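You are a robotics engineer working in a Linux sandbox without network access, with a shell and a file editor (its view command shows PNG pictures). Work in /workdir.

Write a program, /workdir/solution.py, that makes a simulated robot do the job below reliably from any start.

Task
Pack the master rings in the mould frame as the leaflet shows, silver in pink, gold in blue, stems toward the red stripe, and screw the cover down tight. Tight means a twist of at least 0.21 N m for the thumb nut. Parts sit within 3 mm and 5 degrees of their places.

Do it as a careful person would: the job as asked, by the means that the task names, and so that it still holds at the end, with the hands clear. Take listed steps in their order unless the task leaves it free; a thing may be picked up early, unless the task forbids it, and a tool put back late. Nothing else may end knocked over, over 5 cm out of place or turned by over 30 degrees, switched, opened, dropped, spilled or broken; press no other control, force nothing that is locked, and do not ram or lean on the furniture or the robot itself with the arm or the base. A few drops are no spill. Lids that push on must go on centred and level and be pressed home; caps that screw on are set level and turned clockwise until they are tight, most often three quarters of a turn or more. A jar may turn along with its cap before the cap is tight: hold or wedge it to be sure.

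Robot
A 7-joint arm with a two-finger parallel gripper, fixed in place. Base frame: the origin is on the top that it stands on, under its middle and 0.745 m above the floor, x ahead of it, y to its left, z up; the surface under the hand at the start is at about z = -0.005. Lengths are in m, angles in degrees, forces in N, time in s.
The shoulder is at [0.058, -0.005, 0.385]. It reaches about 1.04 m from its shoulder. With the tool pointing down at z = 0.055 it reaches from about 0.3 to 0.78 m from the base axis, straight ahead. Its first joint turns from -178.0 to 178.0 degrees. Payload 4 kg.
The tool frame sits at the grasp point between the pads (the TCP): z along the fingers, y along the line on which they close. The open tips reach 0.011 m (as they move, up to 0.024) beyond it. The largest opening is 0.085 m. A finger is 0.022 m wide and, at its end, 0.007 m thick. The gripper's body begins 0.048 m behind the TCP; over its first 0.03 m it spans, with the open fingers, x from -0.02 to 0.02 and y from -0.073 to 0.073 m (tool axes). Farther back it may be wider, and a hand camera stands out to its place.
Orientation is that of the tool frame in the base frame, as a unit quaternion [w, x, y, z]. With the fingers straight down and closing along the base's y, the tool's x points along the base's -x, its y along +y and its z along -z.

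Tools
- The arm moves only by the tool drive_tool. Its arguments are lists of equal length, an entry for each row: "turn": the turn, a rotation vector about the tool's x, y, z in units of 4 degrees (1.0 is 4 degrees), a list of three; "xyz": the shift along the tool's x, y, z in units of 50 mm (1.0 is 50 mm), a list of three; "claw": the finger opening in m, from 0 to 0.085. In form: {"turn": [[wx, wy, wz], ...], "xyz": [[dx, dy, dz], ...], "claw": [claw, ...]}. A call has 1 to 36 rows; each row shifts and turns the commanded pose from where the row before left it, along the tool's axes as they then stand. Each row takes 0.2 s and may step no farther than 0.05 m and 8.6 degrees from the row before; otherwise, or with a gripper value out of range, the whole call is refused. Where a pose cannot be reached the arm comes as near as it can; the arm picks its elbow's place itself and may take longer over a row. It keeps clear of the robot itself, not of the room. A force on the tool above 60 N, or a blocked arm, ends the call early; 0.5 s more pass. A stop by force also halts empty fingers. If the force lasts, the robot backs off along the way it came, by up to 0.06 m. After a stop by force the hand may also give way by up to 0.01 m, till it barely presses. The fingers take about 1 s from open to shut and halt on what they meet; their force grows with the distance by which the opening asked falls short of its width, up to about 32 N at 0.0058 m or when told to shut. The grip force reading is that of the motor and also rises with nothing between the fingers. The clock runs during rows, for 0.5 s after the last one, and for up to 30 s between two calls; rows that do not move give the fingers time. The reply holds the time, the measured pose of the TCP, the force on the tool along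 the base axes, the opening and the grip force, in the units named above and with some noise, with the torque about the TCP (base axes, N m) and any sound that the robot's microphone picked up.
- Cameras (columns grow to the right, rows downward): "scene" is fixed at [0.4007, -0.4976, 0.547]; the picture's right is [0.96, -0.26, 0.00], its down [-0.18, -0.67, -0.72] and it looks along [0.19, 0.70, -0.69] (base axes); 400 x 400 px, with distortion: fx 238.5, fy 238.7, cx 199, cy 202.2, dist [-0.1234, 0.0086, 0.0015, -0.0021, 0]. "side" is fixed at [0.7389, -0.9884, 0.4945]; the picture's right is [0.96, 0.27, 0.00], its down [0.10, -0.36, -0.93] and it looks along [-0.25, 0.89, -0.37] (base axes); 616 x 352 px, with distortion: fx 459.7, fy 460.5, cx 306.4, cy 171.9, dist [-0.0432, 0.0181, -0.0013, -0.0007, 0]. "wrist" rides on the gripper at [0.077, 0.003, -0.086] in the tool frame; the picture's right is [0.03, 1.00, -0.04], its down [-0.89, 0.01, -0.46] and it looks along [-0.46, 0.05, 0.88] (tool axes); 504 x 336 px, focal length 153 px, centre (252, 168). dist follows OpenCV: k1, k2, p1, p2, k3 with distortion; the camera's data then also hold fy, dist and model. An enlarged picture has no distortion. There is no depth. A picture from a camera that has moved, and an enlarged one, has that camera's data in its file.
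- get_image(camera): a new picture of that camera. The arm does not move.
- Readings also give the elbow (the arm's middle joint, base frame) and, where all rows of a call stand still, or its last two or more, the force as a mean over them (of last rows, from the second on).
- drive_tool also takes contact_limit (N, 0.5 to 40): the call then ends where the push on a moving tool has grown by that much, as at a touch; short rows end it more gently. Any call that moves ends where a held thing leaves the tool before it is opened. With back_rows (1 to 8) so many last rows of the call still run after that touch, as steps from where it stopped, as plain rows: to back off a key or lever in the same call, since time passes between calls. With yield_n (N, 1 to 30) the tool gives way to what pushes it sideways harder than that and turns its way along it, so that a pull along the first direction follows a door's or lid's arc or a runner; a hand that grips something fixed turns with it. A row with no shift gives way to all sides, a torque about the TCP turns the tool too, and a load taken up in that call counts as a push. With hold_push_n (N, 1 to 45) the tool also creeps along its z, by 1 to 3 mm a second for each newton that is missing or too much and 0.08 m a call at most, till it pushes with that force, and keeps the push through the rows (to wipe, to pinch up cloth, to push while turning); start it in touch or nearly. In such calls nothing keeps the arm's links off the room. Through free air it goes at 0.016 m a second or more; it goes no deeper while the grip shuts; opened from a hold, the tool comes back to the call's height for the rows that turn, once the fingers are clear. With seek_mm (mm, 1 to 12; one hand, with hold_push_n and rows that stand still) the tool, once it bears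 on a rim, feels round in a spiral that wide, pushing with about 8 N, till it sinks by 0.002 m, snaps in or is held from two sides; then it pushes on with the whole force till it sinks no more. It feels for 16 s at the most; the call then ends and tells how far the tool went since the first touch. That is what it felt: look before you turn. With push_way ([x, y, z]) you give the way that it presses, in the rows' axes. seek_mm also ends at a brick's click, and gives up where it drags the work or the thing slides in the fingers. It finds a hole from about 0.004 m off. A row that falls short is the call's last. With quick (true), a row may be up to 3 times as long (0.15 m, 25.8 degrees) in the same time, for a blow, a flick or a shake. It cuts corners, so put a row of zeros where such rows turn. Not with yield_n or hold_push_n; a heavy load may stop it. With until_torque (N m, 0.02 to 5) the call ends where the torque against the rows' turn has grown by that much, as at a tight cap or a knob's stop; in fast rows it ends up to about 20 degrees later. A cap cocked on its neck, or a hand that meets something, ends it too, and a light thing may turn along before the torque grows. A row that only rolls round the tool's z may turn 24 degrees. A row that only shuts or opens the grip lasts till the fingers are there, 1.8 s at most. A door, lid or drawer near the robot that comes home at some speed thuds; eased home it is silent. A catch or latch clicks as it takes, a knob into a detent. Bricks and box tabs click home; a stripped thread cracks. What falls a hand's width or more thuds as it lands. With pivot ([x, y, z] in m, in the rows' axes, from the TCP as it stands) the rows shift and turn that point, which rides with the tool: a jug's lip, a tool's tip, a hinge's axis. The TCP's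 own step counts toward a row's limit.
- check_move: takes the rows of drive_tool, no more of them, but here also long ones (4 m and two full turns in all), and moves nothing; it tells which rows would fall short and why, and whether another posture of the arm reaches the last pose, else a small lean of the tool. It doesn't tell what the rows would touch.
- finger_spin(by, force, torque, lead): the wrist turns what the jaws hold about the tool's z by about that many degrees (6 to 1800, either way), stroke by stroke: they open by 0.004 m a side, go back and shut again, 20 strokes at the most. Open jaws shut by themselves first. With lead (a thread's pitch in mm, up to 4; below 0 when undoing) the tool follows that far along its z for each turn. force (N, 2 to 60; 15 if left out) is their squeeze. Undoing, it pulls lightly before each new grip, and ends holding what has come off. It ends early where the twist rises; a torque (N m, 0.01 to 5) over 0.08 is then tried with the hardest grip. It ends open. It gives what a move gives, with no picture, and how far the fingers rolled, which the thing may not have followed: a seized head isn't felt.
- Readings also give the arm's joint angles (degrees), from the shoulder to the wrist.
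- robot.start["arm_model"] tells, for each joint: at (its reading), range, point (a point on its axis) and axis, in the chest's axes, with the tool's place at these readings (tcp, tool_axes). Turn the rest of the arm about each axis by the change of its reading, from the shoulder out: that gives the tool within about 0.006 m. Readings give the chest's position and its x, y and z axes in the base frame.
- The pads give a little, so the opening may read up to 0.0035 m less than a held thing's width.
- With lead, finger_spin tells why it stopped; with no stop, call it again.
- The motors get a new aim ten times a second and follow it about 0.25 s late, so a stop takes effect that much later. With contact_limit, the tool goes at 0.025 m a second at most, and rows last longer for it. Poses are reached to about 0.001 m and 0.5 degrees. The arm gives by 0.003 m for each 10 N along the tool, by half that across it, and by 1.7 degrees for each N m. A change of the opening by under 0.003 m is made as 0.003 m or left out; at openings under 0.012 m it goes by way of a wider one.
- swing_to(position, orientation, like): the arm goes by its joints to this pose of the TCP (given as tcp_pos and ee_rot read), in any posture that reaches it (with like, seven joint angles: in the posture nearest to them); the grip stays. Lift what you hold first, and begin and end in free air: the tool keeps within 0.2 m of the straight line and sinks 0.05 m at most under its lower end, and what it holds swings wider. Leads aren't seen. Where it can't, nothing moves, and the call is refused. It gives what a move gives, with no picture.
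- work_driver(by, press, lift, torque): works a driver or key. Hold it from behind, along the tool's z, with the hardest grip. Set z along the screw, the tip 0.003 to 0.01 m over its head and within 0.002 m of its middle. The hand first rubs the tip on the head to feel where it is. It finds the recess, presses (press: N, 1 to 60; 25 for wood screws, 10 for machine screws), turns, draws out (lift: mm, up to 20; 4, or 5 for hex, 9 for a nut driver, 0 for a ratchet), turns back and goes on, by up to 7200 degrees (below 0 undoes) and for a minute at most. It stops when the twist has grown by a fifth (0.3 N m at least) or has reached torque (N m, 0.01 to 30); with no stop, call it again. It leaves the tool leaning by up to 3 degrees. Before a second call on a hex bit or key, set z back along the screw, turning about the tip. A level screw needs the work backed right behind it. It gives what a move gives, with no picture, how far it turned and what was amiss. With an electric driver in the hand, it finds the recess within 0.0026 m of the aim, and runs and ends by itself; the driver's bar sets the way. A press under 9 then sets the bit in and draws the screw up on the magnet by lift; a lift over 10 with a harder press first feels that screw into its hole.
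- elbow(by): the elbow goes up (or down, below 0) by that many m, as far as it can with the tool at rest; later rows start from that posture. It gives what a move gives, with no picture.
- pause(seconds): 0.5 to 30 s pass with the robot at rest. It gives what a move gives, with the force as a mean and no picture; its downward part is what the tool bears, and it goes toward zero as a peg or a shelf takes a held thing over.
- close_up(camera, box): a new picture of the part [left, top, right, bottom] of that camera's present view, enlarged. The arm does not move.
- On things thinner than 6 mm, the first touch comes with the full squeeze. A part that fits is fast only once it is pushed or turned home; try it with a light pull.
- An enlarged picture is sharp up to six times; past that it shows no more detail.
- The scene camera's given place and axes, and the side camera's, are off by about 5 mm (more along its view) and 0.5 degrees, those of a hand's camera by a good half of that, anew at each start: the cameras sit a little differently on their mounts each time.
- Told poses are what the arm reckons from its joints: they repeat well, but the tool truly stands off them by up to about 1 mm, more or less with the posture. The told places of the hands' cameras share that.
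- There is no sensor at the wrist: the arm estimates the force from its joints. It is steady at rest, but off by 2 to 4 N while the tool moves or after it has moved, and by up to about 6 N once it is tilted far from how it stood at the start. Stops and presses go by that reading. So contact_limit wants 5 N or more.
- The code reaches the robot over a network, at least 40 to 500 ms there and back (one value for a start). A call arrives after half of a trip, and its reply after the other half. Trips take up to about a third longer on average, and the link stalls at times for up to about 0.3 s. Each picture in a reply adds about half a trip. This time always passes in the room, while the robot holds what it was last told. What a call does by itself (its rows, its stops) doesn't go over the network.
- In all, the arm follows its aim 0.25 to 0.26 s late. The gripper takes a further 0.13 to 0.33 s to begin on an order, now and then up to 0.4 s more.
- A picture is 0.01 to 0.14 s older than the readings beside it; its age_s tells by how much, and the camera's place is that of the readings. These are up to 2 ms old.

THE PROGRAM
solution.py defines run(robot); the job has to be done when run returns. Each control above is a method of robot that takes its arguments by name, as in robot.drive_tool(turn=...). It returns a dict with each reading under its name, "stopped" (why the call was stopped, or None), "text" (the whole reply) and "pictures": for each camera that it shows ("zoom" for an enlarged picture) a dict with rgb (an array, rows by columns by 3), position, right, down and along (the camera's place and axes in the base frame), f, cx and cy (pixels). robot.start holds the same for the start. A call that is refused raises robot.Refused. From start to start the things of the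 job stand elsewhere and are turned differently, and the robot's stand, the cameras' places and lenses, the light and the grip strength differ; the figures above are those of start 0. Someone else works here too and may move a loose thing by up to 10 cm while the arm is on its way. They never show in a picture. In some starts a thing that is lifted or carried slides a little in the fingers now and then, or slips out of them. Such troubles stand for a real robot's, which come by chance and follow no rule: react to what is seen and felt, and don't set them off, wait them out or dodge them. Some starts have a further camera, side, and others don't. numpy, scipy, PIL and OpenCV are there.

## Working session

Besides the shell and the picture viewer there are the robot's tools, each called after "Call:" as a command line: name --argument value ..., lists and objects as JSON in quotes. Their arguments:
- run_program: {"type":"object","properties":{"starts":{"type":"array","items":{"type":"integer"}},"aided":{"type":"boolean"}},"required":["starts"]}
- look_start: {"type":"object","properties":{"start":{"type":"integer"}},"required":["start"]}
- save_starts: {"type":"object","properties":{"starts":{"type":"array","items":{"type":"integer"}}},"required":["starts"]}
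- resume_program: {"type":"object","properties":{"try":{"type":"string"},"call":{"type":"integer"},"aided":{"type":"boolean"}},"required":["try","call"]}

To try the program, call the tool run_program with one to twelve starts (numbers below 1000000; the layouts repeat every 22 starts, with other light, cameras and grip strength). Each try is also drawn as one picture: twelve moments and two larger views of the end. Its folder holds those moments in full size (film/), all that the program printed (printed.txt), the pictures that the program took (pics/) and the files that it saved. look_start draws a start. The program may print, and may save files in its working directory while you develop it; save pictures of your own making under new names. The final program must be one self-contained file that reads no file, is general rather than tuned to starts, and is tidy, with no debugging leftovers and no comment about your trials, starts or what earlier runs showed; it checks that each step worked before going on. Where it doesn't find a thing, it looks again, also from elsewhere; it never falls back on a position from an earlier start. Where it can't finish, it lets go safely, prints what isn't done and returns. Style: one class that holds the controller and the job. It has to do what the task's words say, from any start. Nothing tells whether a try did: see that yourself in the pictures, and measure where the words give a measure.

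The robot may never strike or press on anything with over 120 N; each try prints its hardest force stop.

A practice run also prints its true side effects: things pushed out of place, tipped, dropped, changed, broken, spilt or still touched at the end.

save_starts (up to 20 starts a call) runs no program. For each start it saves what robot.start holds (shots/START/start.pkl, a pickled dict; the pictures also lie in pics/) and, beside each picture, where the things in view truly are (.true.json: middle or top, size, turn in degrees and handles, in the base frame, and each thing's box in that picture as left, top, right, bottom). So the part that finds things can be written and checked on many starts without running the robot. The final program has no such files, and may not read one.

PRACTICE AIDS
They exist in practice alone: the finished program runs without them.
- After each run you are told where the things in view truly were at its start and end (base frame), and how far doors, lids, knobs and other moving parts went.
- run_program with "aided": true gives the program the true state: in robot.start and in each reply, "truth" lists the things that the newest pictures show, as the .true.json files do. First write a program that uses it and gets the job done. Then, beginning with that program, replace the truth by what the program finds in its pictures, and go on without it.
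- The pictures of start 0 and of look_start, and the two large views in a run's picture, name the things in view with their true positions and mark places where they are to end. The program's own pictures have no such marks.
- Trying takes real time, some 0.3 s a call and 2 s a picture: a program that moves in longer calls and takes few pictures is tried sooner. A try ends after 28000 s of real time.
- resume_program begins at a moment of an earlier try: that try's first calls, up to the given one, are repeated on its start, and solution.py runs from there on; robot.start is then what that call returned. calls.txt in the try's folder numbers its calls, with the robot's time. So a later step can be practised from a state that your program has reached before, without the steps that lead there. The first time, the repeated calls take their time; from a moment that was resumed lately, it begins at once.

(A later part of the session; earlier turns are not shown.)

```bash
cd /workdir && cat tools/planall.sh && cat tools/plan.py | head -120; nproc
```

```text
cd /workdir; (python3 tools/plan.py 22 23 24 25 26 27 28 29 30 31 > tmp/p1.txt 2>&1 & python3 tools/plan.py 32 33 34 35 36 37 38 39 40 41 > tmp/p2.txt 2>&1; wait); cat tmp/p1.txt tmp/p2.txt
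import sys; sys.path.insert(0,'/workdir/tools')
from off import *
S0=pickle.load(open('/workdir/data/S0.pkl','rb'))[:1]
Job.debug=lambda *a: None
def world(n):
    if n>43:
        import re
        run=sorted(glob.glob(f'/workdir/runs/*_start{n}'))[0]; P=pickle.load(open(run+'/states.pkl','rb')); j=Job(SimpleNamespace(start=P['start']))
        k=int(re.search(r'#(\d+) .*install',open(run+'/log.txt').read())[1]); vars(j).update(pickle.loads(P['states'][k])); j.heights=P['heights']; j.map_room(.03); return j,None
    T=pickle.load(open(f'/workdir/data/truth{n}.pkl','rb')); j=blank(S0)
    b=next(t for t in T if t['name']==NAME['base']); j.unit=b['size'][0]/184; j.table=b['centre'][2]-b['size'][2]/2
    kinds={v:k for k,v in NAME.items()}; H=np.full(CELLS[:2],-1.0); G=j.grid()
    H[np.linalg.norm(G,axis=2)>1.15]=0
    for t in T:
        k=kinds.get(t['name']); top=t['centre'][2]+t['size'][2]/2
        if k:
            top-={'base':STUD_HEIGHT,'cover':KNOB_HEIGHT}.get(k,0)*j.unit
            j.parts.append(j.new_part(k,j.shift(*txy(t),top)@j.turn(Z,t['yaw'])))
        else:
            h=np.array(t['size'])/2; B=j.box(j.shift(*t['centre'])@j.turn(Z,t['yaw']),-h,h); m=j.footprint([B])<=0.002; H[m]=top
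            if t['name']=='leaflet': H[m]=np.minimum(top,(j.apply(B[0],np.c_[G[m],H[m]])[:,1]+h[1])*2.2)
    j.base=j.every('base')[0]; j.base.seat=np.eye(4); j.heights=H
    for part in j.every("ring") + j.every("pad"):
        x, y, height = np.divide(SIZE[part.kind], (2, 2, 1)) * j.unit
        j.rests.append(j.box(part.pose, (-x, -y, j.table - part.pose[2, 3]), (x, y, -height)))
    j.map_room(0.03); return j,T
SEATS=[('pin',(0,PIN_Y,31.2)),('pin',(0,-PIN_Y,31.2)),('frame',(0,0,18.4)),('bed',(-WINDOW_X,0,11.5)),('bed',(WINDOW_X,0,11.5)),('ring',(-WINDOW_X,RECESS_Y,11.5)),('ring',(WINDOW_X,RECESS_Y,11.5)),('pad',(-WINDOW_X,0,18.1)),('pad',(WINDOW_X,0,18.1)),('cover',(0,0,23)),('nut',(STUD_X,0,46.5)),('nut',(-STUD_X,0,46.5))]
def desc(j,h): return f"t{np.degrees(np.arcsin(h.pose[2,0])):.0f}"
if __name__=='__main__':
  for n in map(int,sys.argv[1:]):
    j,T=world(n); out=[]
    for kind,seat in SEATS:
        ps=[p for p in j.every(kind) if p.seat is None]
        if not ps: out.append(kind+':absent'); continue
        p=ps[0]; seat=j.shift(*np.multiply(seat,j.unit)); goal=j.above(j.base.pose@seat,ENTRY[kind][1]*j.unit)
        r=np.linalg.norm(p.pose[:2,3]-SHOULDER[:2]); rel=j.wrap(2*(j.bearing(p.pose[:3,1])-j.bearing(p.pose[:3,3]-SHOULDER)))/2; t0=time.time()
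        try: h,direct=j.choose_hold(p,seat)
        except j.Trouble: out.append(f"{kind}(r{r:.2f},{rel:.0f}):NONE"); h=None
        if time.time()-t0>10: out.append(f'cpu{time.time()-t0:.0f}')
        if h and direct:
            a=j.effort(p.pose@h.pose,h.opening,j.scenery(),.04); b=j.best_turn(kind,seat,h.grip,h.width,j.scenery([p]))[1]
            if a>4 or b>6 or abs(h.pose[2,0])>.3: out.append(f"{kind}(r{r:.2f},{rel:.0f}):{desc(j,h)} {a:.0f}/{b:.0f}")
        elif h:
            out.append(f"{kind}(r{r:.2f},{rel:.0f}):RELAY {desc(j,h)} {j.effort(p.pose@h.pose,h.opening,j.scenery(),.04):.0f}")
            j.held,j.grip,j.tool,j.gap=p,h.grip,p.pose@h.pose,h.width
            c=j.clearing(); j.held=None
            if c is None: out.append('NO SPOT')
            else: p.pose=c; h,direct=j.choose_hold(p,seat); out.append(f"-> r{np.linalg.norm(p.pose[:2,3]-SHOULDER[:2]):.2f} {desc(j,h)} {'' if direct else 'AGAIN'}")
        for x in {"frame": (-50, -25, 0, 25, 50), "bed": (0,)}.get(p.kind, ()): j.vacated.append(j.apply(p.pose, X * x * j.unit)[:2])
        p.pose,p.seat=j.base.pose@seat,seat
        if kind=='nut':
            try: hs=j.stroke_plan(p); out+=[f"stroke {len(hs)} {desc(j,hs[0])}"]*(len(hs)<25)
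            except j.Trouble: out.append('NO STROKE')
    print(n%22,'; '.join(out),flush=True)
2
```

```bash
cd /workdir && cat src/10_shapes.py src/30_motion.py src/50_survey.py
```

```text
    # -------------------------------------------------------------- shapes

    @staticmethod
    def line(start, end, count):
        """Edge samples, each a point and its tangent."""
        start, along = np.asarray(start, float), np.subtract(end, start)
        steps = (np.arange(count)[:, None] + 0.5) / count
        return np.hstack([start + steps * along,
                          np.tile(along / norm(along), (count, 1))])

    @staticmethod
    def circle(x, y, z, diameter, count, middle=0.0, span=360.0):
        angle = np.radians(middle + span * ((np.arange(count) + 0.5) / count - 0.5))
        cos, sin, zero = np.cos(angle), np.sin(angle), np.zeros(count)
        return np.column_stack([x + diameter / 2 * cos, y + diameter / 2 * sin, z + zero,
                                -sin, cos, zero])

    @classmethod
    def rectangle(cls, x, y, width, length, pitch):
        corners = [np.array([x + i * width / 2, y + j * length / 2, 0.0])
                   for i, j in ((1, -1), (1, 1), (-1, 1), (-1, -1), (1, -1))]
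        return np.vstack([cls.line(a, b, max(2, int(norm(b - a) / pitch)))
                          for a, b in zip(corners, corners[1:])])

    @classmethod
    def rod(cls, start, end, diameter, count, eye):
        """The two sides of a rod as seen from the eye."""
        side = np.cross(np.subtract(end, start), eye - start)
        side *= diameter / 2 / (norm(side) + 1e-9)
        return np.vstack([cls.line(start + s * side, end + s * side, count) for s in (1, -1)])

    def edges(self, kind, eye):
        """Groups of edge samples that a part shows to an eye, in mm in its own frame.

        A ring or pin that lies somewhere is too shiny for edges, and shows its middle lines.
        """
        width, length, height = SIZE[kind.split()[-1]]
        circle, rectangle = self.circle, self.rectangle
        facing = self.bearing(eye)
        if kind == "base":
            return [rectangle(0, 0, width, length, 6), rectangle(0, -54.3, 175.5, 8.2, 5),
                    np.vstack([circle(0, s * PIN_Y, 0, 8.1, 14) for s in (1, -1)]),
                    np.vstack([circle(s * STUD_X, 0, STUD_HEIGHT, 6.1, 12) for s in (1, -1)])]
        if kind in ("frame", "cover"):
            holes = [circle(s * STUD_X, 0, 0, 9.2, 12) for s in (1, -1)]
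            holes += [circle(0, s * PIN_Y, 0, 8.1, 12) for s in (1, -1)]
            groups = [rectangle(0, 0, width, length, 6), np.vstack(holes)]
            windows = [rectangle(s * WINDOW_X, 0, *WINDOW, 5) for s in (1, -1)]
            return groups + windows if kind == "frame" else groups
        if kind == "bed":
            groove = [self.line((x, -31.2, 0), (x, -1, 0), 12) for x in (2.15, -2.15)]
            return [rectangle(0, 0, width, length, 3), np.vstack(groove),
                    circle(0, RECESS_Y, 0, RECESS, 36, 90, 330)]
        if kind == "ring":
            return [circle(0, 0, -0.6, 19.7, 40, 90, 330),
                    self.line((0, -13, -2.4), (0, 1 - STEM, -2.4), 24)]
        if kind == "held ring":
            return [np.vstack([circle(0, 0, near, diameter, 14, facing, 145),
                               circle(0, 0, -height - near, diameter, 14, facing + 180, 145)])
                    for diameter, near in ((21.8, -5.3), (17.8, -0.7))
                    ] + [self.rod((0, -15, -3), (0, 1 - STEM, -3), STEM_WIDTH, 14, eye)]
        if kind == "held pin":
            return [circle(0, 0, 0, PIN_END, 20), circle(0, 0, 0.9 - height, width, 12, facing, 150)]
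        if kind == "lying pin":
            return [self.line((0, 2 - height / 2, -2), (0, height / 2 - 2, -2), 28)]
        if kind in ("nut", "upturned nut"):
            return [circle(0, 0, 0, width, 48), circle(0, 0, height - SIZE[kind][2], BORE, 24)]
        if kind == "tumbled nut":
            return [self.nut_edges(eye)]
        if kind == "pin":
            return [circle(0, 0, 0, PIN_END, 20),
                    self.rod((0, 0, -2), (0, 0, 2 - height), width, 16, eye)]
        return [rectangle(0, 0, width, length, 3 if kind == "pad" else 5)]

    def nut_edges(self, eye):
        """The edge samples of a nut that its own body does not hide from an eye."""
        width, _, height = SIZE["nut"]
        rims = ((0, width), (0, BORE), (HEAD_HEIGHT, width), (height, HUB), (height, BORE))
        model = np.vstack([self.circle(0, 0, -depth, diameter, 14 + int(diameter)) for depth, diameter in rims]
                          + [self.rod(0 * Z, -HEAD_HEIGHT * Z, width, 4, eye),
                             self.rod(-HEAD_HEIGHT * Z, -height * Z, HUB, 3, eye)])
        rays = eye - model[:, :3]
        steps = model[:, :3] + np.arange(1, 28)[:, None, None] * rays / norm(rays, axis=1, keepdims=True)
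        depth = -steps[..., 2]
        body = np.where(depth < HEAD_HEIGHT, width, HUB) * (depth > 0) * (depth < height)
        return model[np.all(2 * norm(steps[..., :2], axis=2) > body - 0.3, axis=0)]

    def extent(self, kind):
        """How far a part reaches from its origin, seen from above."""
        width, length, _ = SIZE[kind]
        return self.unit * {"ring": STEM, "pin": width / 2,
                            "nut": width / 2}.get(kind, np.hypot(width, length) / 2)

    def boxes(self, kind, pose):
        """The boxes that fill a part."""
        x, y, height = np.divide(SIZE[kind], (2, 2, 1))
        spans = [((-x, -y, -height), (x, y, 0))]
        if kind == "base":
            spans += [((s * STUD_X - 4, -4, 0), (s * STUD_X + 4, 4, STUD_HEIGHT))
                      for s in (1, -1)]
        elif kind == "cover":
            spans.append(((-KNOB / 2, -KNOB / 2, 0), (KNOB / 2, KNOB / 2, KNOB_HEIGHT)))
        elif kind == "ring":
            spans.append(((-1.3, -STEM, -4.3), (1.3, -y, -1.7)))
        elif kind == "frame":
            inner, outer = WINDOW_X - WINDOW[0] / 2, WINDOW_X + WINDOW[0] / 2
            spans = [((-inner, -y, -height), (inner, y, 0))]
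            for s in (1, -1):
                spans += [((s * outer, -y, -height), (s * x, y, 0)),
                          ((-x, s * WINDOW[1] / 2, -height), (x, s * y, 0))]
        return [self.box(pose, *np.multiply(span, self.unit)) for span in spans]

    @staticmethod
    def tip(gap):
        """How far the finger tips reach beyond the TCP at an opening."""
        return min(0.024, np.sqrt(0.05715 ** 2 - (gap / 2 - 0.0055) ** 2) - 0.03256)

    @classmethod
    def hand_spans(cls, gap):
        """The hand as boxes in the tool frame; the first eight are the fingers' ends."""
        y, tip = gap / 2, cls.tip(gap)
        finger = [((-0.011, y, tip - 0.038), (0.011, y + 0.0075, tip)),
                  ((-0.007, y + 0.007, tip - 0.007), (0.007, y + 0.0098, tip - 0.003)),
                  ((-0.007, y + 0.007, tip - 0.04), (0.007, y + 0.014, tip - 0.0065)),
                  ((-0.007, y + 0.014, tip - 0.04), (0.007, y + 0.021, tip - 0.018)),
                  ((-0.02, y * 0.6, tip - 0.065), (0.02, y + 0.03, tip - 0.039))]
        spans = [np.multiply(span, (1, s, 1)) for span in finger for s in (1, -1)]
        reach = 0.062 + y / 4
        return spans + [((-0.02, -reach, -0.095), (0.02, reach, tip - 0.06)),
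                        ((-0.04, -0.04, -0.15), (0.04, 0.04, -0.07)),
                        ((-0.068, -0.025, -0.13), (-0.04, 0.025, -0.08)),
                        ((-0.045, -0.045, -0.34), (0.045, 0.045, -0.15)),
                        ((0.04, -0.048, -0.175), (0.085, 0.048, -0.13)),
                        ((0.04, -0.028, -0.13), (0.1, 0.028, -0.075))]

    def scenery(self, without=()):
        """The boxes of the stand and of every known thing that is not in the hand."""
        boxes = [self.box(np.eye(4), *span) for span in STAND] + self.rests
        for part in self.parts:
            if part is not self.held and not any(part is other for other in without):
                boxes += self.boxes(part.kind, part.pose)
        return boxes

    # -------------------------------------------------------------- motion

    def note(self, reply):
        """Takes in the readings of a reply, and returns why the call stopped, if it did."""
        self.tool = self.shift(*reply["tcp_pos"])
        self.tool[:3, :3] = Rotation.from_quat(np.roll(reply["ee_rot"], -1)).as_matrix()
        self.joints = np.array(reply["joint angles"])
        self.gap = reply["finger_gap"]
        self.reply = reply
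        if self.held and (self.gap < max(self.width / 2, self.width - 9 * MM) or not self.squeezing()):
            part, self.held, self.claw = self.held, None, max(NARROW, self.width + 5 * MM)
            part.pose, part.fallen = self.tool @ self.grip, True
            raise self.Trouble(f"the {part.kind} slipped out of the fingers")
        return reply["stopped"]

    def squeezing(self):
        return self.reply["finger_force"] > 1

    def chain(self, joints):
        """The tool's pose, and the joints' points and axes, at these joint angles."""
        pose, points, axes = np.eye(4), [], []
        for point, axis, angle in zip(self.arm.points, self.arm.axes, joints - self.arm.at):
            points.append(self.apply(pose, point))
            axes.append(pose[:3, :3] @ axis)
            hinge = self.turn(axis, angle)
            hinge[:3, 3] = point - hinge[:3, :3] @ point
            pose = pose @ hinge
        return pose @ self.arm.tool, np.array(points), np.array(axes)

    @staticmethod
    def wrist(tool):
        """The way from the shoulder to the wrist."""
        return tool[:3, 3] - WRIST * tool[:3, 2] - SHOULDER

    def posture(self, tool):
        """Joint angles that reach a pose with the elbow up and off the mast, or None."""
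        wrist = self.wrist(tool)
        span = norm(wrist)
        if not NEAREST < span < FARTHEST:
            return None
        bend = np.arccos((span ** 2 - UPPER_ARM ** 2 - FOREARM ** 2) / (2 * UPPER_ARM * FOREARM))
        lean = np.arccos(wrist[2] / span) - np.arcsin(FOREARM * np.sin(bend) / span)
        heading, lean, bend = self.bearing(wrist), np.degrees(lean), np.degrees(bend)
        hand = self.turn(Y, -lean - bend) @ self.turn(Z, -heading) @ tool
        flex, side = np.degrees(np.arccos(np.clip(hand[2, 2], -1, 1))), self.bearing(hand[:, 2])
        if abs(side) > 90:
            flex, side = -flex, self.wrap(side + 180)
        side *= min(1, abs(flex) / 30) ** 2
        roll = self.bearing((-hand[0, 0] - hand[1, 1], hand[0, 1] - hand[1, 0]))
        return self.reach(tool, np.array([heading, lean, 0, bend, -side, flex, self.wrap(side - roll)]))

    def reach(self, tool, joints, fenced=True):
        """The joint angles for a pose that lie near to the given ones, or None."""
        ease = np.array([1, 1, 0.4, 1, 1, 1, 1])
        for iteration in range(30):
            pose, points, axes = self.chain(joints)
            way, limit = min(ELBOW_FENCE, key=lambda fence: fence[1] - points[3] @ fence[0])
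            error = np.r_[tool[:3, 3] - pose[:3, 3],
                          WRIST * cv2.Rodrigues(tool[:3, :3] @ pose[:3, :3].T)[0].ravel(),
                          fenced * max(0, limit - iteration * MM - points[3] @ way)]
            if norm(error[:6]) < 0.3 * MM and error[6] < 5 * MM:
                return joints
            elbow = np.cross(axes, points[3] - points) @ way * (np.arange(7) < 3) * (error[6] > 0)
            slopes = np.column_stack([np.cross(axes, pose[:3, 3] - points), WRIST * axes, elbow]).T * ease
            step = ease * np.degrees(
                slopes.T @ np.linalg.solve(slopes @ slopes.T + 1e-5 * np.eye(7), error))
            joints = np.clip(joints + step / max(1, np.abs(step).max() / 20), *self.arm.limits)
        return None

    def blend(self, start, end, share):
        rotation = self.rotation_vector(inv(start) @ end)
        return self.shift(*(end - start)[:3, 3] * share) @ start @ self.turn(rotation, share)

    def between(self, start, end, step=0.03, degrees=6.0):
        """The poses after start on the straight way to end."""
        distance, angle = self.difference(start, end)
        count = int(max(distance / step, angle / degrees)) + 1
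        return [self.blend(start, end, (index + 1) / count) for index in range(count)]

    def follow(self, poses, **options):
        """Drives through the poses, a row each. Returns why it stopped early, if it did."""
        limits = np.multiply((0.045, 8.4), 3 if options.get("quick") else 1)
        poses = [pose for step in zip([self.tool] + poses, poses) for pose in self.between(*step, *limits)]
        for first in range(0, len(poses), 36):
            batch = poses[first:first + 36]
            steps = [inv(a) @ b for a, b in zip([self.tool] + batch, batch)]
            stopped = self.note(self.robot.drive_tool(
                turn=[(self.rotation_vector(step) / 4).tolist() for step in steps],
                xyz=[(step[:3, 3] / 0.05).tolist() for step in steps],
                claw=[self.claw] * len(steps), **options))
            if stopped:
                return stopped
        return None

    def move(self, pose, step=0.03, **options):
        return self.follow(self.between(self.tool, pose, step), **options)

    def lift(self, height):
        self.move(self.above(self.tool, height), 8 * MM)

    def feel(self, pose, step=1.5 * MM, force=7):
        """Moves slowly, and tells whether something was touched on the way."""
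        return bool(self.move(pose, step, contact_limit=force))

    def settle(self, pose, tolerance=0.2 * MM):
        """Reaches a pose exactly, unless something is in the way.

        The joints stick in small moves, so each correction repeats the same run-up.
        """
        tips, aim = self.shift(0, 0, self.tip(self.gap)), pose
        aside = self.shift(*self.turn(Z, self.bearing(self.wrist(pose)) + 45)[:3, 0] * 4 * MM)
        for attempt in range(10):
            over = self.above(aim, 5 * MM)
            detour = aside @ over @ self.turn(Z, 1.5)
            self.follow(self.between(self.tool, detour) + [detour, over, aim])
            miss = inv(self.tool @ tips) @ pose @ tips
            error = max(norm(miss[:3, 3] * (1, 1, 0.4)),
                        norm(self.rotation_vector(miss) * (0.3, 0.3, 1)) * MM)
            if error < tolerance * (1 + attempt / 10) or self.reply["ft_force"][2] > 8:
                return
            aim = self.blend(self.tool, pose, 0.6)

    def set_claw(self, opening):
        self.claw = float(np.clip(opening, 0, OPEN))
        self.follow([self.tool] * 2)

    def swing(self, joints):
        """Goes to a posture by the joints, in short stretches."""
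        start = self.joints
        count = int(np.abs((joints - start) * (1, 1, 1, 1, 0.6, 1, 0.25)).max() / 40) + 1
        for via in np.linspace(start, joints, count + 1)[1:]:
            pose = self.chain(via)[0]
            orientation = np.roll(Rotation.from_matrix(pose[:3, :3]).as_quat(), 1)
            try:
                stopped = self.note(self.robot.swing_to(
                    position=pose[:3, 3].tolist(), orientation=orientation.tolist(),
                    like=via.tolist()))
            except self.robot.Refused:
                stopped = self.move(pose)
            if stopped:
                return stopped
        return self.rest()

    def rest(self):
        """Lets the arm come to a standstill."""
        return self.note(self.robot.pause(seconds=0.5))

    # -------------------------------------------------------------- survey

    def rise(self):
        """Takes the hand straight up and in, over whatever may stand on the table."""
        up = self.above(self.tool, max(0, 0.44 - self.tool[2, 3]))
        wrist = self.wrist(up) * (1, 1, 0)
        near = self.shift(*wrist * (0.37 / norm(wrist) - 1)) @ up
        self.follow(self.between(self.tool, up) + self.between(up, near))
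        self.lookout(self.bearing(wrist), 0.42, 0.56, 0, 0)

    def lookout(self, heading, radius, height, tilt, roll):
        """Takes the camera to a point of an arc high above the table."""
        pose = (self.shift(*self.polar(heading, radius, height)) @ self.attitude(heading, tilt, roll)
                @ self.shift(*-self.mount[:3, 3]))
        joints = self.posture(pose)
        self.arrive(pose, self.move(pose) if joints is None else self.swing(joints))

    def polar(self, heading, radius, height):
        return SHOULDER * (1, 1, 0) + self.apply(self.turn(Z, heading), (radius, 0, height))

    def sweep(self, headings, tilt, distance, roll=0):
        """Looks from the arc over a band of the table. Returns wide and enlarged views."""
        wide, close = [], []
        for index, heading in enumerate(headings):
            self.lookout(heading, *((0.48, 0.56), (0.45, 0.53))[index % 2], tilt, roll)
            wide.append(self.look())
            for toward in (heading, 1.45 * heading) if abs(heading) > 45 else (heading,):
                close.append(self.look(self.around(self.polar(toward, distance, 0), 0.22)))
        return wide, close

    def surface_points(self, views, tilt):
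        """For each view, the points in space on which its neighbours agree."""
        lens, (width, height) = views[0], views[0].size
        pixels = np.dstack(np.meshgrid(np.arange(width), np.arange(height))).reshape(-1, 2)
        rays = np.column_stack([(pixels - lens.centre) / lens.f, np.ones(len(pixels))])
        free = self.visible(lens, self.apply(self.eye(lens), 0.2 * rays), self.blockers(lens))
        free = ndimage.binary_erosion(free.reshape(height, width), iterations=5)
        matrix = np.array([[lens.f, 0, lens.centre[0]], [0, lens.f, lens.centre[1]], [0, 0, 1]])
        greys = [view.tone.mean(axis=2) for view in views]
        details = [(grey - cv2.GaussianBlur(grey, (0, 0), 3)) * free for grey in greys]
        nearness = np.arange(0.9, 4.5, 0.035)
        for index, (view, detail) in enumerate(zip(views, details)):
            eye = self.eye(view)
            normal = self.attitude(self.bearing(eye[:3, 3] - SHOULDER), tilt, 0)[:3, 2] @ eye[:3, :3]
            power = cv2.blur(detail ** 2, (7, 7)) + np.float32(0.6 * view.noise) ** 2
            scores = np.zeros((len(nearness), height, width), np.float32)
            for other in sorted(range(len(views)), key=lambda other: abs(other - index))[1:5]:
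                step = inv(self.eye(views[other])) @ eye
                for score, near in zip(scores, nearness):
                    mapping = step[:3, :3] + np.outer(step[:3, 3], normal) * near
                    seen = cv2.warpPerspective(
                        details[other], matrix @ mapping @ inv(matrix), (width, height),
                        flags=cv2.INTER_LINEAR | cv2.WARP_INVERSE_MAP)
                    score += np.maximum(0, 2 * cv2.blur(seen * detail, (7, 7))
                                        / (power + cv2.blur(seen ** 2, (7, 7)))) ** 2
            best, top = scores.argmax(axis=0), scores.max(axis=0)
            for level, score in enumerate(scores):
                score[np.abs(best - level) < 7] = 0
            slope = np.hypot(*np.gradient(greys[index]))
            sure = ((top > 1.4) & (scores.max(axis=0) < 0.7 * top)
                    & (slope > 0.6 * ndimage.maximum_filter(slope, 11))
                    & (slope > view.noise)).ravel()
            depths = 1 / (nearness[best.ravel()[sure]] * (rays[sure] @ normal))
            yield self.apply(eye, rays[sure] * depths[:, None])

    def relief(self, sweeps):
        """The height of what the sweeps show over each cell of the grid, or -1 for nothing."""
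        votes, hit = np.zeros(CELLS, np.uint8), np.zeros(CELLS, bool)
        bounds = np.column_stack([CORNER, CORNER + CELL * np.array(CELLS)])
        for points in itertools.chain(*(self.surface_points(*sweep) for sweep in sweeps)):
            counts = np.histogramdd(points, CELLS, bounds)[0]
            hit |= counts > 0
            votes += ndimage.uniform_filter(counts, 3) * 27 > 2.5
        levels = CORNER[2] + CELL * (np.arange(CELLS[2]) + 0.5)
        return np.where(hit & (votes > 1), levels, -1.0).max(axis=2)

    @staticmethod
    def grid():
        """The middles of the cells of the room's plan."""
        return CORNER[:2] + CELL * (np.moveaxis(np.indices(CELLS[:2]), 0, -1) + 0.5)

    def footprint(self, boxes):
        """How far each cell of the room's plan lies outside the boxes, seen from above."""
        least = np.full(CELLS[:2], np.inf)
        for inverse, half in boxes:
            level = np.full(CELLS[:2], inv(inverse)[2, 3])
            beyond = np.abs(self.apply(inverse, np.dstack([self.grid(), level]))) - half
            least = np.minimum(least, norm(np.maximum(beyond, 0), axis=2))
        return least

    def map_room(self, height):
        """Works out the distance to all that is over this high and is not the job's own."""
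        stand, *_ = boxes = self.scenery()
        own = (self.footprint(boxes) < 0.025) & (self.heights < self.table + 0.075)
        self.heights[own | (self.footprint([stand]) < 0.05)] = -1
        seen = self.heights > -1
        outline = cv2.convexHull(np.argwhere(seen.T).astype(np.int32))
        inside = cv2.fillConvexPoly(seen.astype(np.uint8), outline, 1)
        nearest = tuple(ndimage.distance_transform_edt(~seen, return_indices=True)[1])
        # A bare wall shows no depth: expect one behind the outermost raised things.
        wall = ((inside == 0) & (ndimage.maximum_filter(self.heights, 7)[nearest] > 0.03)
                & (norm(self.grid() - SHOULDER[:2], axis=2) > 0.57))
        tall = np.where(self.heights > self.table + height, self.heights, -1)
        tall = np.where(wall, 1.0, ndimage.grey_closing(tall, 3))
        levels = CORNER[2] + CELL * np.arange(CELLS[2])
        self.field = ndimage.distance_transform_edt(tall[..., None] < levels, CELL)

    def survey(self, roll):
        """Looks over the whole table. Returns the wide views by sweeps, and enlarged views."""
        self.rise()
        near, near_close = self.sweep(np.linspace(68, -65, 10), 0, 0.33, roll)
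        far, far_close = self.sweep(np.linspace(-65, 68, 14), 36, 0.73, roll)
        return [(near, 0), (far, 36)], near_close + far_close

    def level(self, kind):
        """The height at which the top of a waiting part is expected."""
        return self.table + RAISED.get(kind, SIZE[kind][2]) * self.unit

    def candidates(self, kind, views, height):
        """The poses at which views seem to show a kind of part, the likeliest first."""
        hits = []
        for view in views:
            middle = np.linalg.solve(self.homography(view, (0, 0), height, 1), [*view.size / 2, 1])
            hits += self.detect(view, kind, np.r_[middle[:2] / middle[2], height], 0.3, most=4)
        groups = []
        for score, pose in sorted(hits, key=lambda hit: -hit[0]):
            if score < 0.5 or self.room(pose[None, :3, 3])[0] < 0.008:
                continue
            for scores, first in groups:
                if self.difference(first, pose)[0] < 0.015 + 0.2 * self.extent(kind):
                    scores.append(score)
                    break
            else:
                groups.append(([score], pose))
        groups.sort(key=lambda group: -np.dot((group[0] + [0.4, 0.4])[:3], (2, 1, 1)))
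        return [pose for _, pose in groups if norm(pose[:2, 3] - SHOULDER[:2]) < 1.0]
```

```bash
cd /workdir && cat src/70_handling.py src/80_job.py src/99_run.py
```

```text
    # ------------------------------------------------------------ handling

    def hold(self, part, yaw, tilt, depth, offset=0.0, skew=0.0):
        """A way to hold a part: the tool's pose on it, and the width between the fingers.

        offset moves the fingers along the part; by skew the part turns as they close.
        """
        kind = part.kind.split()[-1]
        widths = {"frame": 2 * WINDOW_X - WINDOW[0], "cover": KNOB,
                  "ring": STEM_WIDTH if offset else SIZE["ring"][0]}
        width = self.unit * widths.get(kind, SIZE[kind][int(yaw % 180 == 0)])
        pose, tip = self.attitude(yaw, tilt, 0), self.tip(width)
        face = self.apply(pose, self.shell((-0.011, 0, tip - 0.038), (0.011, 0, tip), MM))
        top = face[:, 2].min() + depth * MM
        pose[:3, 3] = *-face[face[:, 2] < top, :2].mean(axis=0), -top
        pose = self.shift(0, offset * self.unit, KNOB_HEIGHT * self.unit * (kind == "cover")) @ pose
        righted, size = np.eye(4), np.multiply(SIZE[part.kind], self.unit)
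        if part.kind == "tumbled nut":
            axis = part.pose[:3, 2]
            top = part.pose[:3, 3] + (Z - axis) * HEAD_HEIGHT / 2 * self.unit
            pose = inv(part.pose) @ self.shift(*top) @ self.turn(Z, self.bearing(axis) - 90) @ pose
            righted = self.turn(Z, self.bearing(pose[:3, 1]))
        elif part.kind == "lying pin":
            righted = self.shift(*size * (0, np.sign(offset), -1) / 2) @ self.turn(X, -90 * np.sign(offset))
        elif kind == "ring" and offset:
            stem = self.shift(0, 0, -size[2] / 2)
            pose = stem @ self.turn(Y, self.bearing(part.pose[2, 2::-2])) @ inv(stem) @ pose
        elif part.kind.startswith("upturned"):
            righted = self.above(self.turn(X, 180), -size[2])
        spare = (8 if kind == "ring" else 12) * MM + 0.03 * np.sin(np.radians(abs(skew)))
        return SimpleNamespace(kind=kind, pose=self.turn(Z, skew) @ pose, grip=inv(pose) @ righted,
                               width=width, opening=np.clip(width + spare, NARROW, OPEN),
                               depth=depth * MM, side=(yaw % 180, offset))

    @staticmethod
    def slack(kind):
        """How far the fingers open to let go. Wider round a ring, they would wedge in the frame."""
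        return (1.8 if kind == "ring" else 4.5) * MM

    def effort(self, tool, gap, boxes, rise):
        """A cost for working at a pose and coming down to it from a height."""
        cost = self.strain(tool)
        if np.isfinite(cost):
            cost = max(cost, self.strain(self.above(tool, rise))) + self.risk(tool, gap, boxes)
        return cost

    def best_turn(self, kind, seat, grip, width, boxes):
        """Of the ways round that a part may take its seat, the easiest, and its cost."""
        def tool(turn):
            return self.above(self.base.pose @ turn, ENTRY[kind][1] * self.unit) @ inv(grip)

        def twist(turn):
            outward = self.wrist(tool(turn))
            return (1 - outward @ tool(turn)[:3, 0] / norm(outward)) / 2

        def effort(turn):
            return self.effort(tool(turn), width + self.slack(kind), boxes, 0.06)

        best = self.cheapest([(twist(turn), turn) for turn in self.turns(kind, seat)], effort)
        return best, np.inf if best is None else effort(best)

    @staticmethod
    def styles(part, direct):
        """The arguments of hold, with their costs, for seating a part directly or for shifting it."""
        kind, handling, skews = part.kind, HANDLING[part.kind], (0,)
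        sides = [(abs(offset) / 20, yaw, offset) for yaw in handling.yaws for offset in handling.offsets]
        if kind in ("bed", "pad") and not direct:
            sides, skews = sides + [(5, 0, 0), (5, 180, 0)], (0, 8, -8, 15, -15)
        if kind == "ring":
            sides += [(8, yaw, -24) for yaw in handling.yaws]
            sides += [] if direct else [(4, yaw, 0) for yaw in (55, 125, 235, 305)]
        for (cost, yaw, offset), skew, tilt in itertools.product(sides, skews, range(-40, 66, 5)):
            if kind == "upturned bed" and offset * tilt * (180 - yaw) > 0:
                continue
            if not direct or abs(tilt) <= handling.tilt:
                depth = handling.depth + min(abs(tilt) / 20, 1.5)
                if kind in RUBBER and not direct:
                    depth = 9.0
                if kind == "ring" and offset:
                    depth += 0.8
                yield cost + max(tilt / 10, -tilt / 6) + abs(skew) / 4, (yaw, tilt, depth, offset, skew)

    def choose_hold(self, part, seat):
        """The best hold on a part, and whether it serves to put the part into its seat."""
        here, there = self.scenery(), self.scenery([part])

        def seating(hold):
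            return self.best_turn(hold.kind, seat, hold.grip, hold.width, there)[1]

        def effort(option):
            hold = self.hold(part, *option[0])
            upright_tilt = self.bearing((-hold.grip[2, 2], hold.grip[0, 2]))
            cost = (self.effort(part.pose @ hold.pose, hold.opening, here, 0.04)
                    + 13 * part.misses.count(hold.side) + max(0, upright_tilt - 75, -60 - upright_tilt) / 3)
            return cost + seating(hold) if option[1] and cost < 120 else cost

        options, detour, direct = [], 0, sorted(self.styles(part, True))
        if seat is not None and direct:
            options += [(cost, (style, True)) for cost, style in direct]
            detour = 10 + min(20, *(seating(self.hold(part, *style)) for _, style in direct[:10]))
        if "pin" not in part.kind:
            options += [(cost + detour, (style, False)) for cost, style in self.styles(part, False)]
        option = self.cheapest(options, effort, 120)
        if option is None:
            raise self.Trouble(f"the {part.kind} cannot be reached")
        return self.hold(part, *option[0]), option[1]

    def close_in(self, part, hover):
        """Comes to a tool pose given in a part's frame, measuring the part on the way.

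        Views in the hand's last attitude come first, since they share the arm's errors.
        A plate in the hand may hide the mould from near by; then the far view has to do.
        """
        expected, tool, near = part.pose, part.pose @ hover, None
        far = (self.face(part, [tool], [tool], distance=0.13 + self.extent(part.kind))
               and self.sight(part, 0.015))
        if far:
            self.relocate(part, far[1])
            near = self.try_travel(part.pose @ hover) and self.sight(part, 0.015)
        if near and self.measure(part, [far, near]):
            self.relocate(part, self.fit([near], part.kind, (1, 1, 0, 0, 0, 0.2), part, pose=part.pose))
        elif near or not far or self.held is None or self.held.kind not in ("frame", "cover"):
            self.relocate(part, expected)
            if not self.inspect(part, 0.015):
                self.relocate(part, expected)
                raise self.Trouble(f"the {part.kind} is not where it was")
        distance, angle = self.difference(expected, part.pose)
        if distance > 8 * MM or angle > (14 if part.fallen else 9):
            raise self.Trouble(f"the {part.kind} has moved")
        distance, angle = self.difference(self.tool, part.pose @ hover)
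        if distance > 6 * MM or angle > 6:
            self.travel(part.pose @ hover)

    def pick(self, part, hold):
        """Takes a part and lifts it clear."""
        self.set_claw(hold.opening)
        self.close_in(part, inv(part.pose) @ self.backed(part.pose @ hold.pose, hold.depth + 0.022))
        tool = part.pose @ hold.pose
        self.settle(self.backed(tool, hold.depth + 2 * MM), 0.4 * MM)
        part.misses.append(hold.side)
        touched = self.feel(tool, 3 * MM)
        if self.difference(self.tool, tool)[0] > 2 * MM:
            raise self.Trouble(f"the fingers do not get round the {part.kind}")
        if (part.kind in SUNK and not touched and not self.lies_on(part, self.base)
                and self.difference(self.tool, tool)[0] > 0.4 * MM):
            self.settle(tool, 0.25 * MM)
        self.set_claw(hold.width - 3.5 * MM if part.kind in RUBBER else 0)
        if abs(self.gap - hold.width) > 4 * MM or not self.squeezing():
            raise self.Trouble(f"the fingers missed the {part.kind}")
        part.kind, part.fallen, part.misses = hold.kind, False, []
        part.pose = part.origin = tool @ hold.grip
        self.held, self.grip, self.width = part, hold.grip.copy(), hold.width
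        self.grip[::2, 3] = (inv(self.tool) @ part.pose)[::2, 3]
        for x in {"frame": (-50, -25, 0, 25, 50), "bed": (0,)}.get(part.kind, ()):
            self.vacated.append(self.apply(part.pose, X * x * self.unit)[:2])
        self.lift(0.035)

    def check_grip(self):
        """Measures how the held part sits in the fingers.

        One view cannot tell a shift from a slide down, and the latter is far likelier.
        A pin that is seen from its side shows too little.
        """
        part, kind = self.held, self.held.kind
        eye = (inv(self.grip) @ self.mount)[:3, 3]
        if kind == "pin" and eye[2] < norm(eye) / 2:
            return
        model = f"held {kind}" if kind in ("pin", "ring") else kind
        points = self.apply(self.tool, self.load())
        view = self.look(np.vstack([points + 8 * MM, points - 8 * MM, points - 0.012 * Z]))
        tool = self.tool_in(view)
        pinch = self.apply(tool, Z * (self.tip(self.gap) - HANDLING[kind].depth * MM / 2))
        pinch = self.shift(*pinch) @ self.attitude(self.bearing(tool[:3, 1]) + 90, 0, 0)
        freedom = (0.25, 0.4, 1.5, 0.3, 1.5, 0.3 if kind in ROUND else 1)
        known = tool @ self.grip

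        def fitted(slide):
            slid = pinch @ self.motion((slide[0], 0, slide[1], 0, slide[2], 0)) @ inv(pinch) @ known
            return self.fit([(view, slid)], model, freedom, part, (6, 4, 3, 2), pivot=pinch)

        slides = [(np.abs(slide) @ (0.04, 0.01, 0.006) + 0.08 * any(slide), slide) for slide in SLIDES]
        slide = self.cheapest(slides, lambda slide: 1 - self.likeness(view, model, fitted(slide), part), 0.5)
        if slide is not None:
            pose = fitted(slide)
            self.grip = inv(tool) @ self.above(pose, min(0, known[2, 3] - pose[2, 3]))

    def release(self):
        """Lets the held part go where it is, and lifts the fingers clear."""
        part, self.held = self.held, None
        part.pose = self.tool @ self.grip
        self.set_claw(max(NARROW, max(self.gap, self.width - 0.3 * MM) + self.slack(part.kind)))
        self.lift(0.035)

    def place(self, seat):
        """Puts the held part into its seat, which is given in the base's frame."""
        part, kind = self.held, self.held.kind
        host = self.every("frame")[0] if kind in SUNK else self.base
        entry, release = np.multiply(ENTRY[kind], self.unit)
        self.check_grip()
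        seat, _ = self.best_turn(kind, seat, self.grip, self.width, self.scenery())
        if seat is None:
            raise self.Trouble(f"the seat of the {kind} is out of reach")
        self.close_in(host, self.above(inv(host.seat) @ seat, entry + 0.015) @ inv(self.grip))
        for distance, direction in NUDGES:
            self.check_grip()
            tool = self.base.pose @ seat @ inv(self.grip)
            tool[:3, 3] += self.turn(Z, self.bearing(tool[:3, 1]) + direction)[:3, 1] * distance * MM
            self.settle(self.above(tool, entry + 1.5 * MM))
            touched = self.feel(self.above(tool, -5 * MM), 2 * MM)
            if touched and -3.5 * MM < self.tool[2, 3] - tool[2, 3] < release:
                self.release()
                part.pose = self.base.pose @ seat
                return
            self.move(self.above(tool, entry + 6 * MM), 5 * MM)
        raise self.Trouble(f"the {kind} does not go in")

    def clearing(self):
        """A pose for the held part where a larger one lay and it is easy to take, or None.

        If the hand cannot turn it right way up, it is stood on edge so that it tips that way.
        """
        kind, boxes, options = self.held.kind, self.scenery(), []
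        upright, load = self.hold(self.held, 90, 0, HANDLING[kind].depth), self.apply(inv(self.grip), self.load())
        leans = (0, 25, -25, 50, -50, 70, -70, 90, -90) if self.grip[2, 2] > -0.8 and kind in TOPPLED else (0,)
        for spot, yaw, lean in itertools.product(self.vacated, ANY_WAY, leans):
            pose = self.shift(*spot, 0) @ self.turn(Z, yaw) @ self.turn(self.grip[1, :3], lean)
            pose[2, 3] = self.table - self.apply(pose, load)[:, 2].min()
            points = self.apply(pose, load)
            space = min(self.distances(points, boxes).min(), self.room(points).min())
            options.append((self.difference(self.tool @ self.grip, pose)[1] / 180 + (lean / 30) ** 2
                            + 30 * max(0, 1 - space / 0.025) ** 2, pose))

        def effort(pose):
            cost = self.effort(self.above(pose, 3 * MM) @ inv(self.grip), self.gap + 6 * MM, boxes, 0.05)
            level = self.resting(pose, kind, 0)
            return cost if cost > 30 else cost + min(
                self.effort(level @ turn @ upright.pose, upright.opening, boxes, 0.05)
                for turn in (np.eye(4), self.turn(Z, 180)))

        return self.cheapest(options, effort, 30)

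    def resting(self, pose, kind, floor):
        """Where a part lies flat under a pose, on something that is floor mm high."""
        height = self.table + (floor + SIZE[kind][2]) * self.unit
        return self.shift(*pose[:2, 3], height) @ self.turn(Z, self.bearing(pose[:3, 0]))

    def set_aside(self):
        """Puts the held part down on a free spot, or else where it was taken from."""
        part, pose = self.held, self.clearing()
        pose = part.origin if pose is None else pose
        tool = pose @ inv(self.grip)
        self.travel(self.above(tool, 0.04))
        self.settle(self.above(tool, 0.015))
        lowest = self.apply(tool, self.skin(self.gap)[0])[:, 2].min()
        self.feel(self.above(tool, max(0.5 * MM, self.table + MM - lowest)), 3 * MM)
        self.release()
        part.pose, part.fallen = pose, pose[2, 2] < 0.99

    # ------------------------------------------------------------ screwing

    def stroke_plan(self, nut):
        """The holds, STROKE_STEP apart, of the longest clear stroke on a nut."""
        boxes, best = self.scenery([nut]), []
        home = self.above(nut.pose, -self.thread_left(nut))
        heading = self.bearing(nut.pose[:3, 3] - SHOULDER) - self.bearing(nut.pose[:3, 0])
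        for tilt in (0, -8, 8, -15, 15):
            run = []
            for yaw in np.arange(132, -133, -STROKE_STEP):
                hold = self.hold(nut, heading + yaw, tilt, HANDLING["nut"].depth)
                clear = self.effort(home @ hold.pose, hold.opening, boxes, 0.04) < 2.5
                run = run + [hold] if clear else []
                best = max(best, run, key=len)
            if len(best) > 9:
                break
        if len(best) < 7:
            raise self.Trouble("there is no room to turn the nut")
        return best

    def thread_left(self, nut):
        """How far a nut is above the cover."""
        return nut.pose[2, 3] - SIZE["nut"][2] * self.unit - self.every("cover")[0].pose[2, 3]

    def twists(self, poses):
        """The twist readings at rest after each small turn along the poses."""
        readings = []
        for start, end in zip(poses, poses[1:]):
            for pose in self.between(start, end, degrees=3):
                self.follow([pose])
                readings.append(self.reply["moment"][2])
        return readings

    def stroke(self, nut, holds, sense=1, test=False):
        """Turns a nut through holds, and goes back open. Tells whether the nut resisted.

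        A test measures the twist against that of the same turns with open fingers.
        """
        lead = sense * PITCH * self.unit * STROKE_STEP / 360
        sinks = np.minimum(lead * np.arange(len(holds)), max(0, self.thread_left(nut)))
        poses = [self.above(nut.pose, -sink) @ hold.pose for sink, hold in zip(sinks, holds)]
        if test:
            idle = np.mean(self.twists(poses[:3])[1:])
            self.set_claw(0)
            resisted = max(self.twists(poses[2:7])) - idle > TIGHT
        else:
            self.set_claw(0)
            resisted = bool(self.follow(poses[1:], until_torque=2 * TIGHT if sense > 0 else 1.0))
        self.set_claw(holds[0].width + 8 * MM)
        reached = np.argmin([self.difference(self.tool, pose)[1] for pose in poses])
        nut.pose = self.above(nut.pose, -sinks[reached])
        self.follow([nut.pose @ hold.pose for hold in [*holds[reached::-2], holds[0]]], quick=True)
        return resisted

    def straddle(self, nut, hold):
        """Brings the open fingers down beside a nut on its stud."""
        self.set_claw(hold.opening)
        self.close_in(nut, self.above(hold.pose, 0.03))
        self.settle(self.above(nut.pose @ hold.pose, hold.depth + 2 * MM), 0.3 * MM)
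        self.feel(nut.pose @ hold.pose, 3 * MM)

    def tighten(self, nut):
        """Screws a nut down. Tells whether it has passed the test of its twist twice."""
        holds, passed = self.stroke_plan(nut), 0
        self.straddle(nut, holds[0])
        for _ in range(8 + int(3000 / STROKE_STEP / (len(holds) - 1))):
            if self.stroke(nut, holds) or self.thread_left(nut) < 0.1 * MM:
                passed = passed + 1 if self.stroke(nut, holds, test=True) else 0
            if passed == 2:
                break
        self.lift(0.035)
        return passed == 2

    def unscrew(self, nut):
        """Turns a nut back till it is off the thread."""
        holds = self.stroke_plan(nut)[::-1]
        self.straddle(nut, holds[0])
        for _ in range(4 + int(3000 / STROKE_STEP / (len(holds) - 1))):
            if self.thread_left(nut) < (NUT_TRAVEL + PITCH) * self.unit:
                self.stroke(nut, holds, -1)
        self.lift(0.035)

    # ------------------------------------------------------------- the job

    def find_again(self, part):
        """Looks for a part nearby and then everywhere. Tells whether it was found."""
        def found(kind, pose, radius):
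            part.kind, there = kind, False
            self.relocate(part, pose)
            try:
                there = self.inspect(part, radius)
            finally:
                if not there:
                    part.kind = known[0]
                    self.relocate(part, known[1])
            return there

        known = part.kind, part.pose
        kinds = TOPPLED.get(part.kind.split()[-1], (part.kind,)) * (part.seat is None)
        ways = [(kind, self.resting(part.pose, kind, floor)) for floor in (0, 14, 30) for kind in kinds]
        if part.fallen:
            ways = ways + [known] + [(part.kind, part.origin)] * (part.kind == "pin")
        elif found(*known, 0.02) or found(*known, 0.13):
            return True
        else:
            ways, part.fallen = [known] + ways, part.seat is None
        if any(found(*way, radius) for radius in (0.05, 0.14) for way in ways):
            return True
        if self.held:
            self.set_aside()
        for roll in (0, 25):
            _, views = self.survey(roll)
            for kind, level in [(kind, pose[2, 3]) for kind, pose in ways[:2]]:
                poses = self.candidates(kind, views, level)[:4]
                if any(found(kind, self.above(pose, level - pose[2, 3]), 0.03) for pose in poses):
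                    return True
        return False

    def fetch(self, part, seat):
        """Gets a part into the hand in a way that suits its seat."""
        if part.kind == "nut" and seat is not None and self.at_seat(part, seat, 4 * MM, 0):
            self.unscrew(part)
        for other in self.every("nut"):
            if (other.seat is None and self.lies_on(other, part, 8 * MM)
                    and other.pose[2, 3] > part.pose[2, 3] + 8 * MM and self.find_again(other)):
                self.fetch(other, None)
        for _ in range(1 if seat is None else 3):
            hold, direct = self.choose_hold(part, seat)
            self.pick(part, hold)
            if direct:
                return
            self.set_aside()
            if part.fallen and not self.find_again(part):
                break
        if seat is not None:
            raise self.Trouble(f"the {part.kind} cannot be taken the right way")

    def at_seat(self, part, seat, distance, angle):
        """Whether a part is over or in its seat, within a distance and an angle."""
        step = inv(self.nearest_turn(part.kind, self.base.pose @ seat, part.pose)) @ part.pose
        return (part.kind in STOCK and norm(step[:2, 3]) < distance
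                and (part.kind in ROUND or abs(self.bearing(step[:3, 0])) < angle))

    def confirm(self, part, seat):
        """Checks that a part sits in its seat. Parts in the frame are pressed home for that."""
        if part.kind in SUNK:
            frame, goal = self.every("frame")[0], self.base.pose @ seat
            spots = (-4,) if part.kind == "ring" else (20, -20)
            heights = [self.probe(goal @ self.shift(0, y * self.unit, 0), True) for y in spots]
            sighting = self.face(frame, distance=0.17) and self.sight(frame, 0.015)
            if not sighting:
                if self.find_again(self.base):
                    self.probe(frame.pose, True)
                raise self.Trouble("the frame is not where it was")
            view, pose = sighting
            self.relocate(frame, pose)
            part.pose = self.fit([(view, self.base.pose @ seat)], part.kind, (1, 1, 0, 0, 0, 1.5), part)
            seated = (-2 * MM < min(heights) and max(heights) < SEATED + 0.4 * MM
                      and self.likeness(view, part.kind, part.pose, part) > 0.5)
        else:
            seated = (self.inspect(part, 0.01)
                      and abs(part.pose[2, 3] - (self.base.pose @ seat)[2, 3]) < 2 * MM)
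        if not seated or not self.at_seat(part, seat, 2.5 * MM, 4):
            raise self.Trouble(f"the {part.kind} does not sit in its place")
        measured = inv(self.base.pose) @ part.pose
        part.seat = measured if part.kind in SUNK else self.nearest_turn(part.kind, seat, measured)
        part.pose, part.fallen = self.base.pose @ part.seat, False

    def withdraw(self):
        """Frees the fingers of what they are not meant to hold, and lifts them."""
        if self.held is None:
            self.set_claw(max(NARROW, self.claw, self.gap + 5 * MM * self.squeezing()))
        self.lift(np.clip(self.table + 0.12 - self.tool[2, 3], 0, 0.06))

    def install(self, part, seat):
        """Brings a part to its seat, trying again after mishaps."""
        trouble, confirmations, self.unreached = None, 0, []
        entrance = self.above(seat, NUT_TRAVEL * self.unit * (part.kind == "nut"))
        for attempt in range(ATTEMPTS):
            try:
                if attempt:
                    self.withdraw()
                    if self.held and (self.held is not part or attempt % 2 == 0):
                        self.set_aside()
                    if not (self.find_again(self.base) and (self.held or self.find_again(part))):
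                        break
                if self.held or confirmations == 2 or not self.at_seat(part, seat, 4 * MM, 8):
                    confirmations = 0
                    if self.held is None:
                        self.fetch(part, entrance)
                    self.place(entrance)
                firm = part.kind != "nut" or self.tighten(part)
                confirmations += 1
                self.confirm(part, seat)
                if not firm:
                    self.faults.append("a nut is down but does not show the full twist")
                return
            except self.Trouble as error:
                trouble = error
        raise trouble

    def assemble(self):
        self.take_stock()
        while self.steps:
            kind, colour, position = self.steps[0]
            part = next(part for part in self.every(kind) if part.seat is None and part.colour == colour)
            seat = self.shift(*np.multiply(position, self.unit))
            if kind == "ring":
                bed = min(self.every("bed"), key=lambda bed: self.difference(bed.seat, seat)[0])
                seat = bed.seat @ self.shift(0, RECESS_Y * self.unit, 0)
            self.install(part, seat)
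            self.steps.pop(0)

    def retire(self):
        """Puts down what the hand holds, and takes the hand clear."""
        for _ in range(3):
            try:
                self.withdraw()
                if self.held is None:
                    return
                self.set_aside()
            except (self.Trouble, self.robot.Refused) as error:
                print(f"While letting go: {error}.")

    def run(self):
        try:
            self.assemble()
        except (self.Trouble, self.robot.Refused) as error:
            names = [f"{colour or ''} {kind}".strip() for kind, colour, _ in self.steps]
            self.faults += [str(error), f"not in place: {', '.join(names)}"]
        self.retire()
        print(f"Not done: {'; '.join(self.faults)}." if self.faults
              else "The mould is packed, and both nuts are tight.")

def run(robot):
    Job(robot).run()
```

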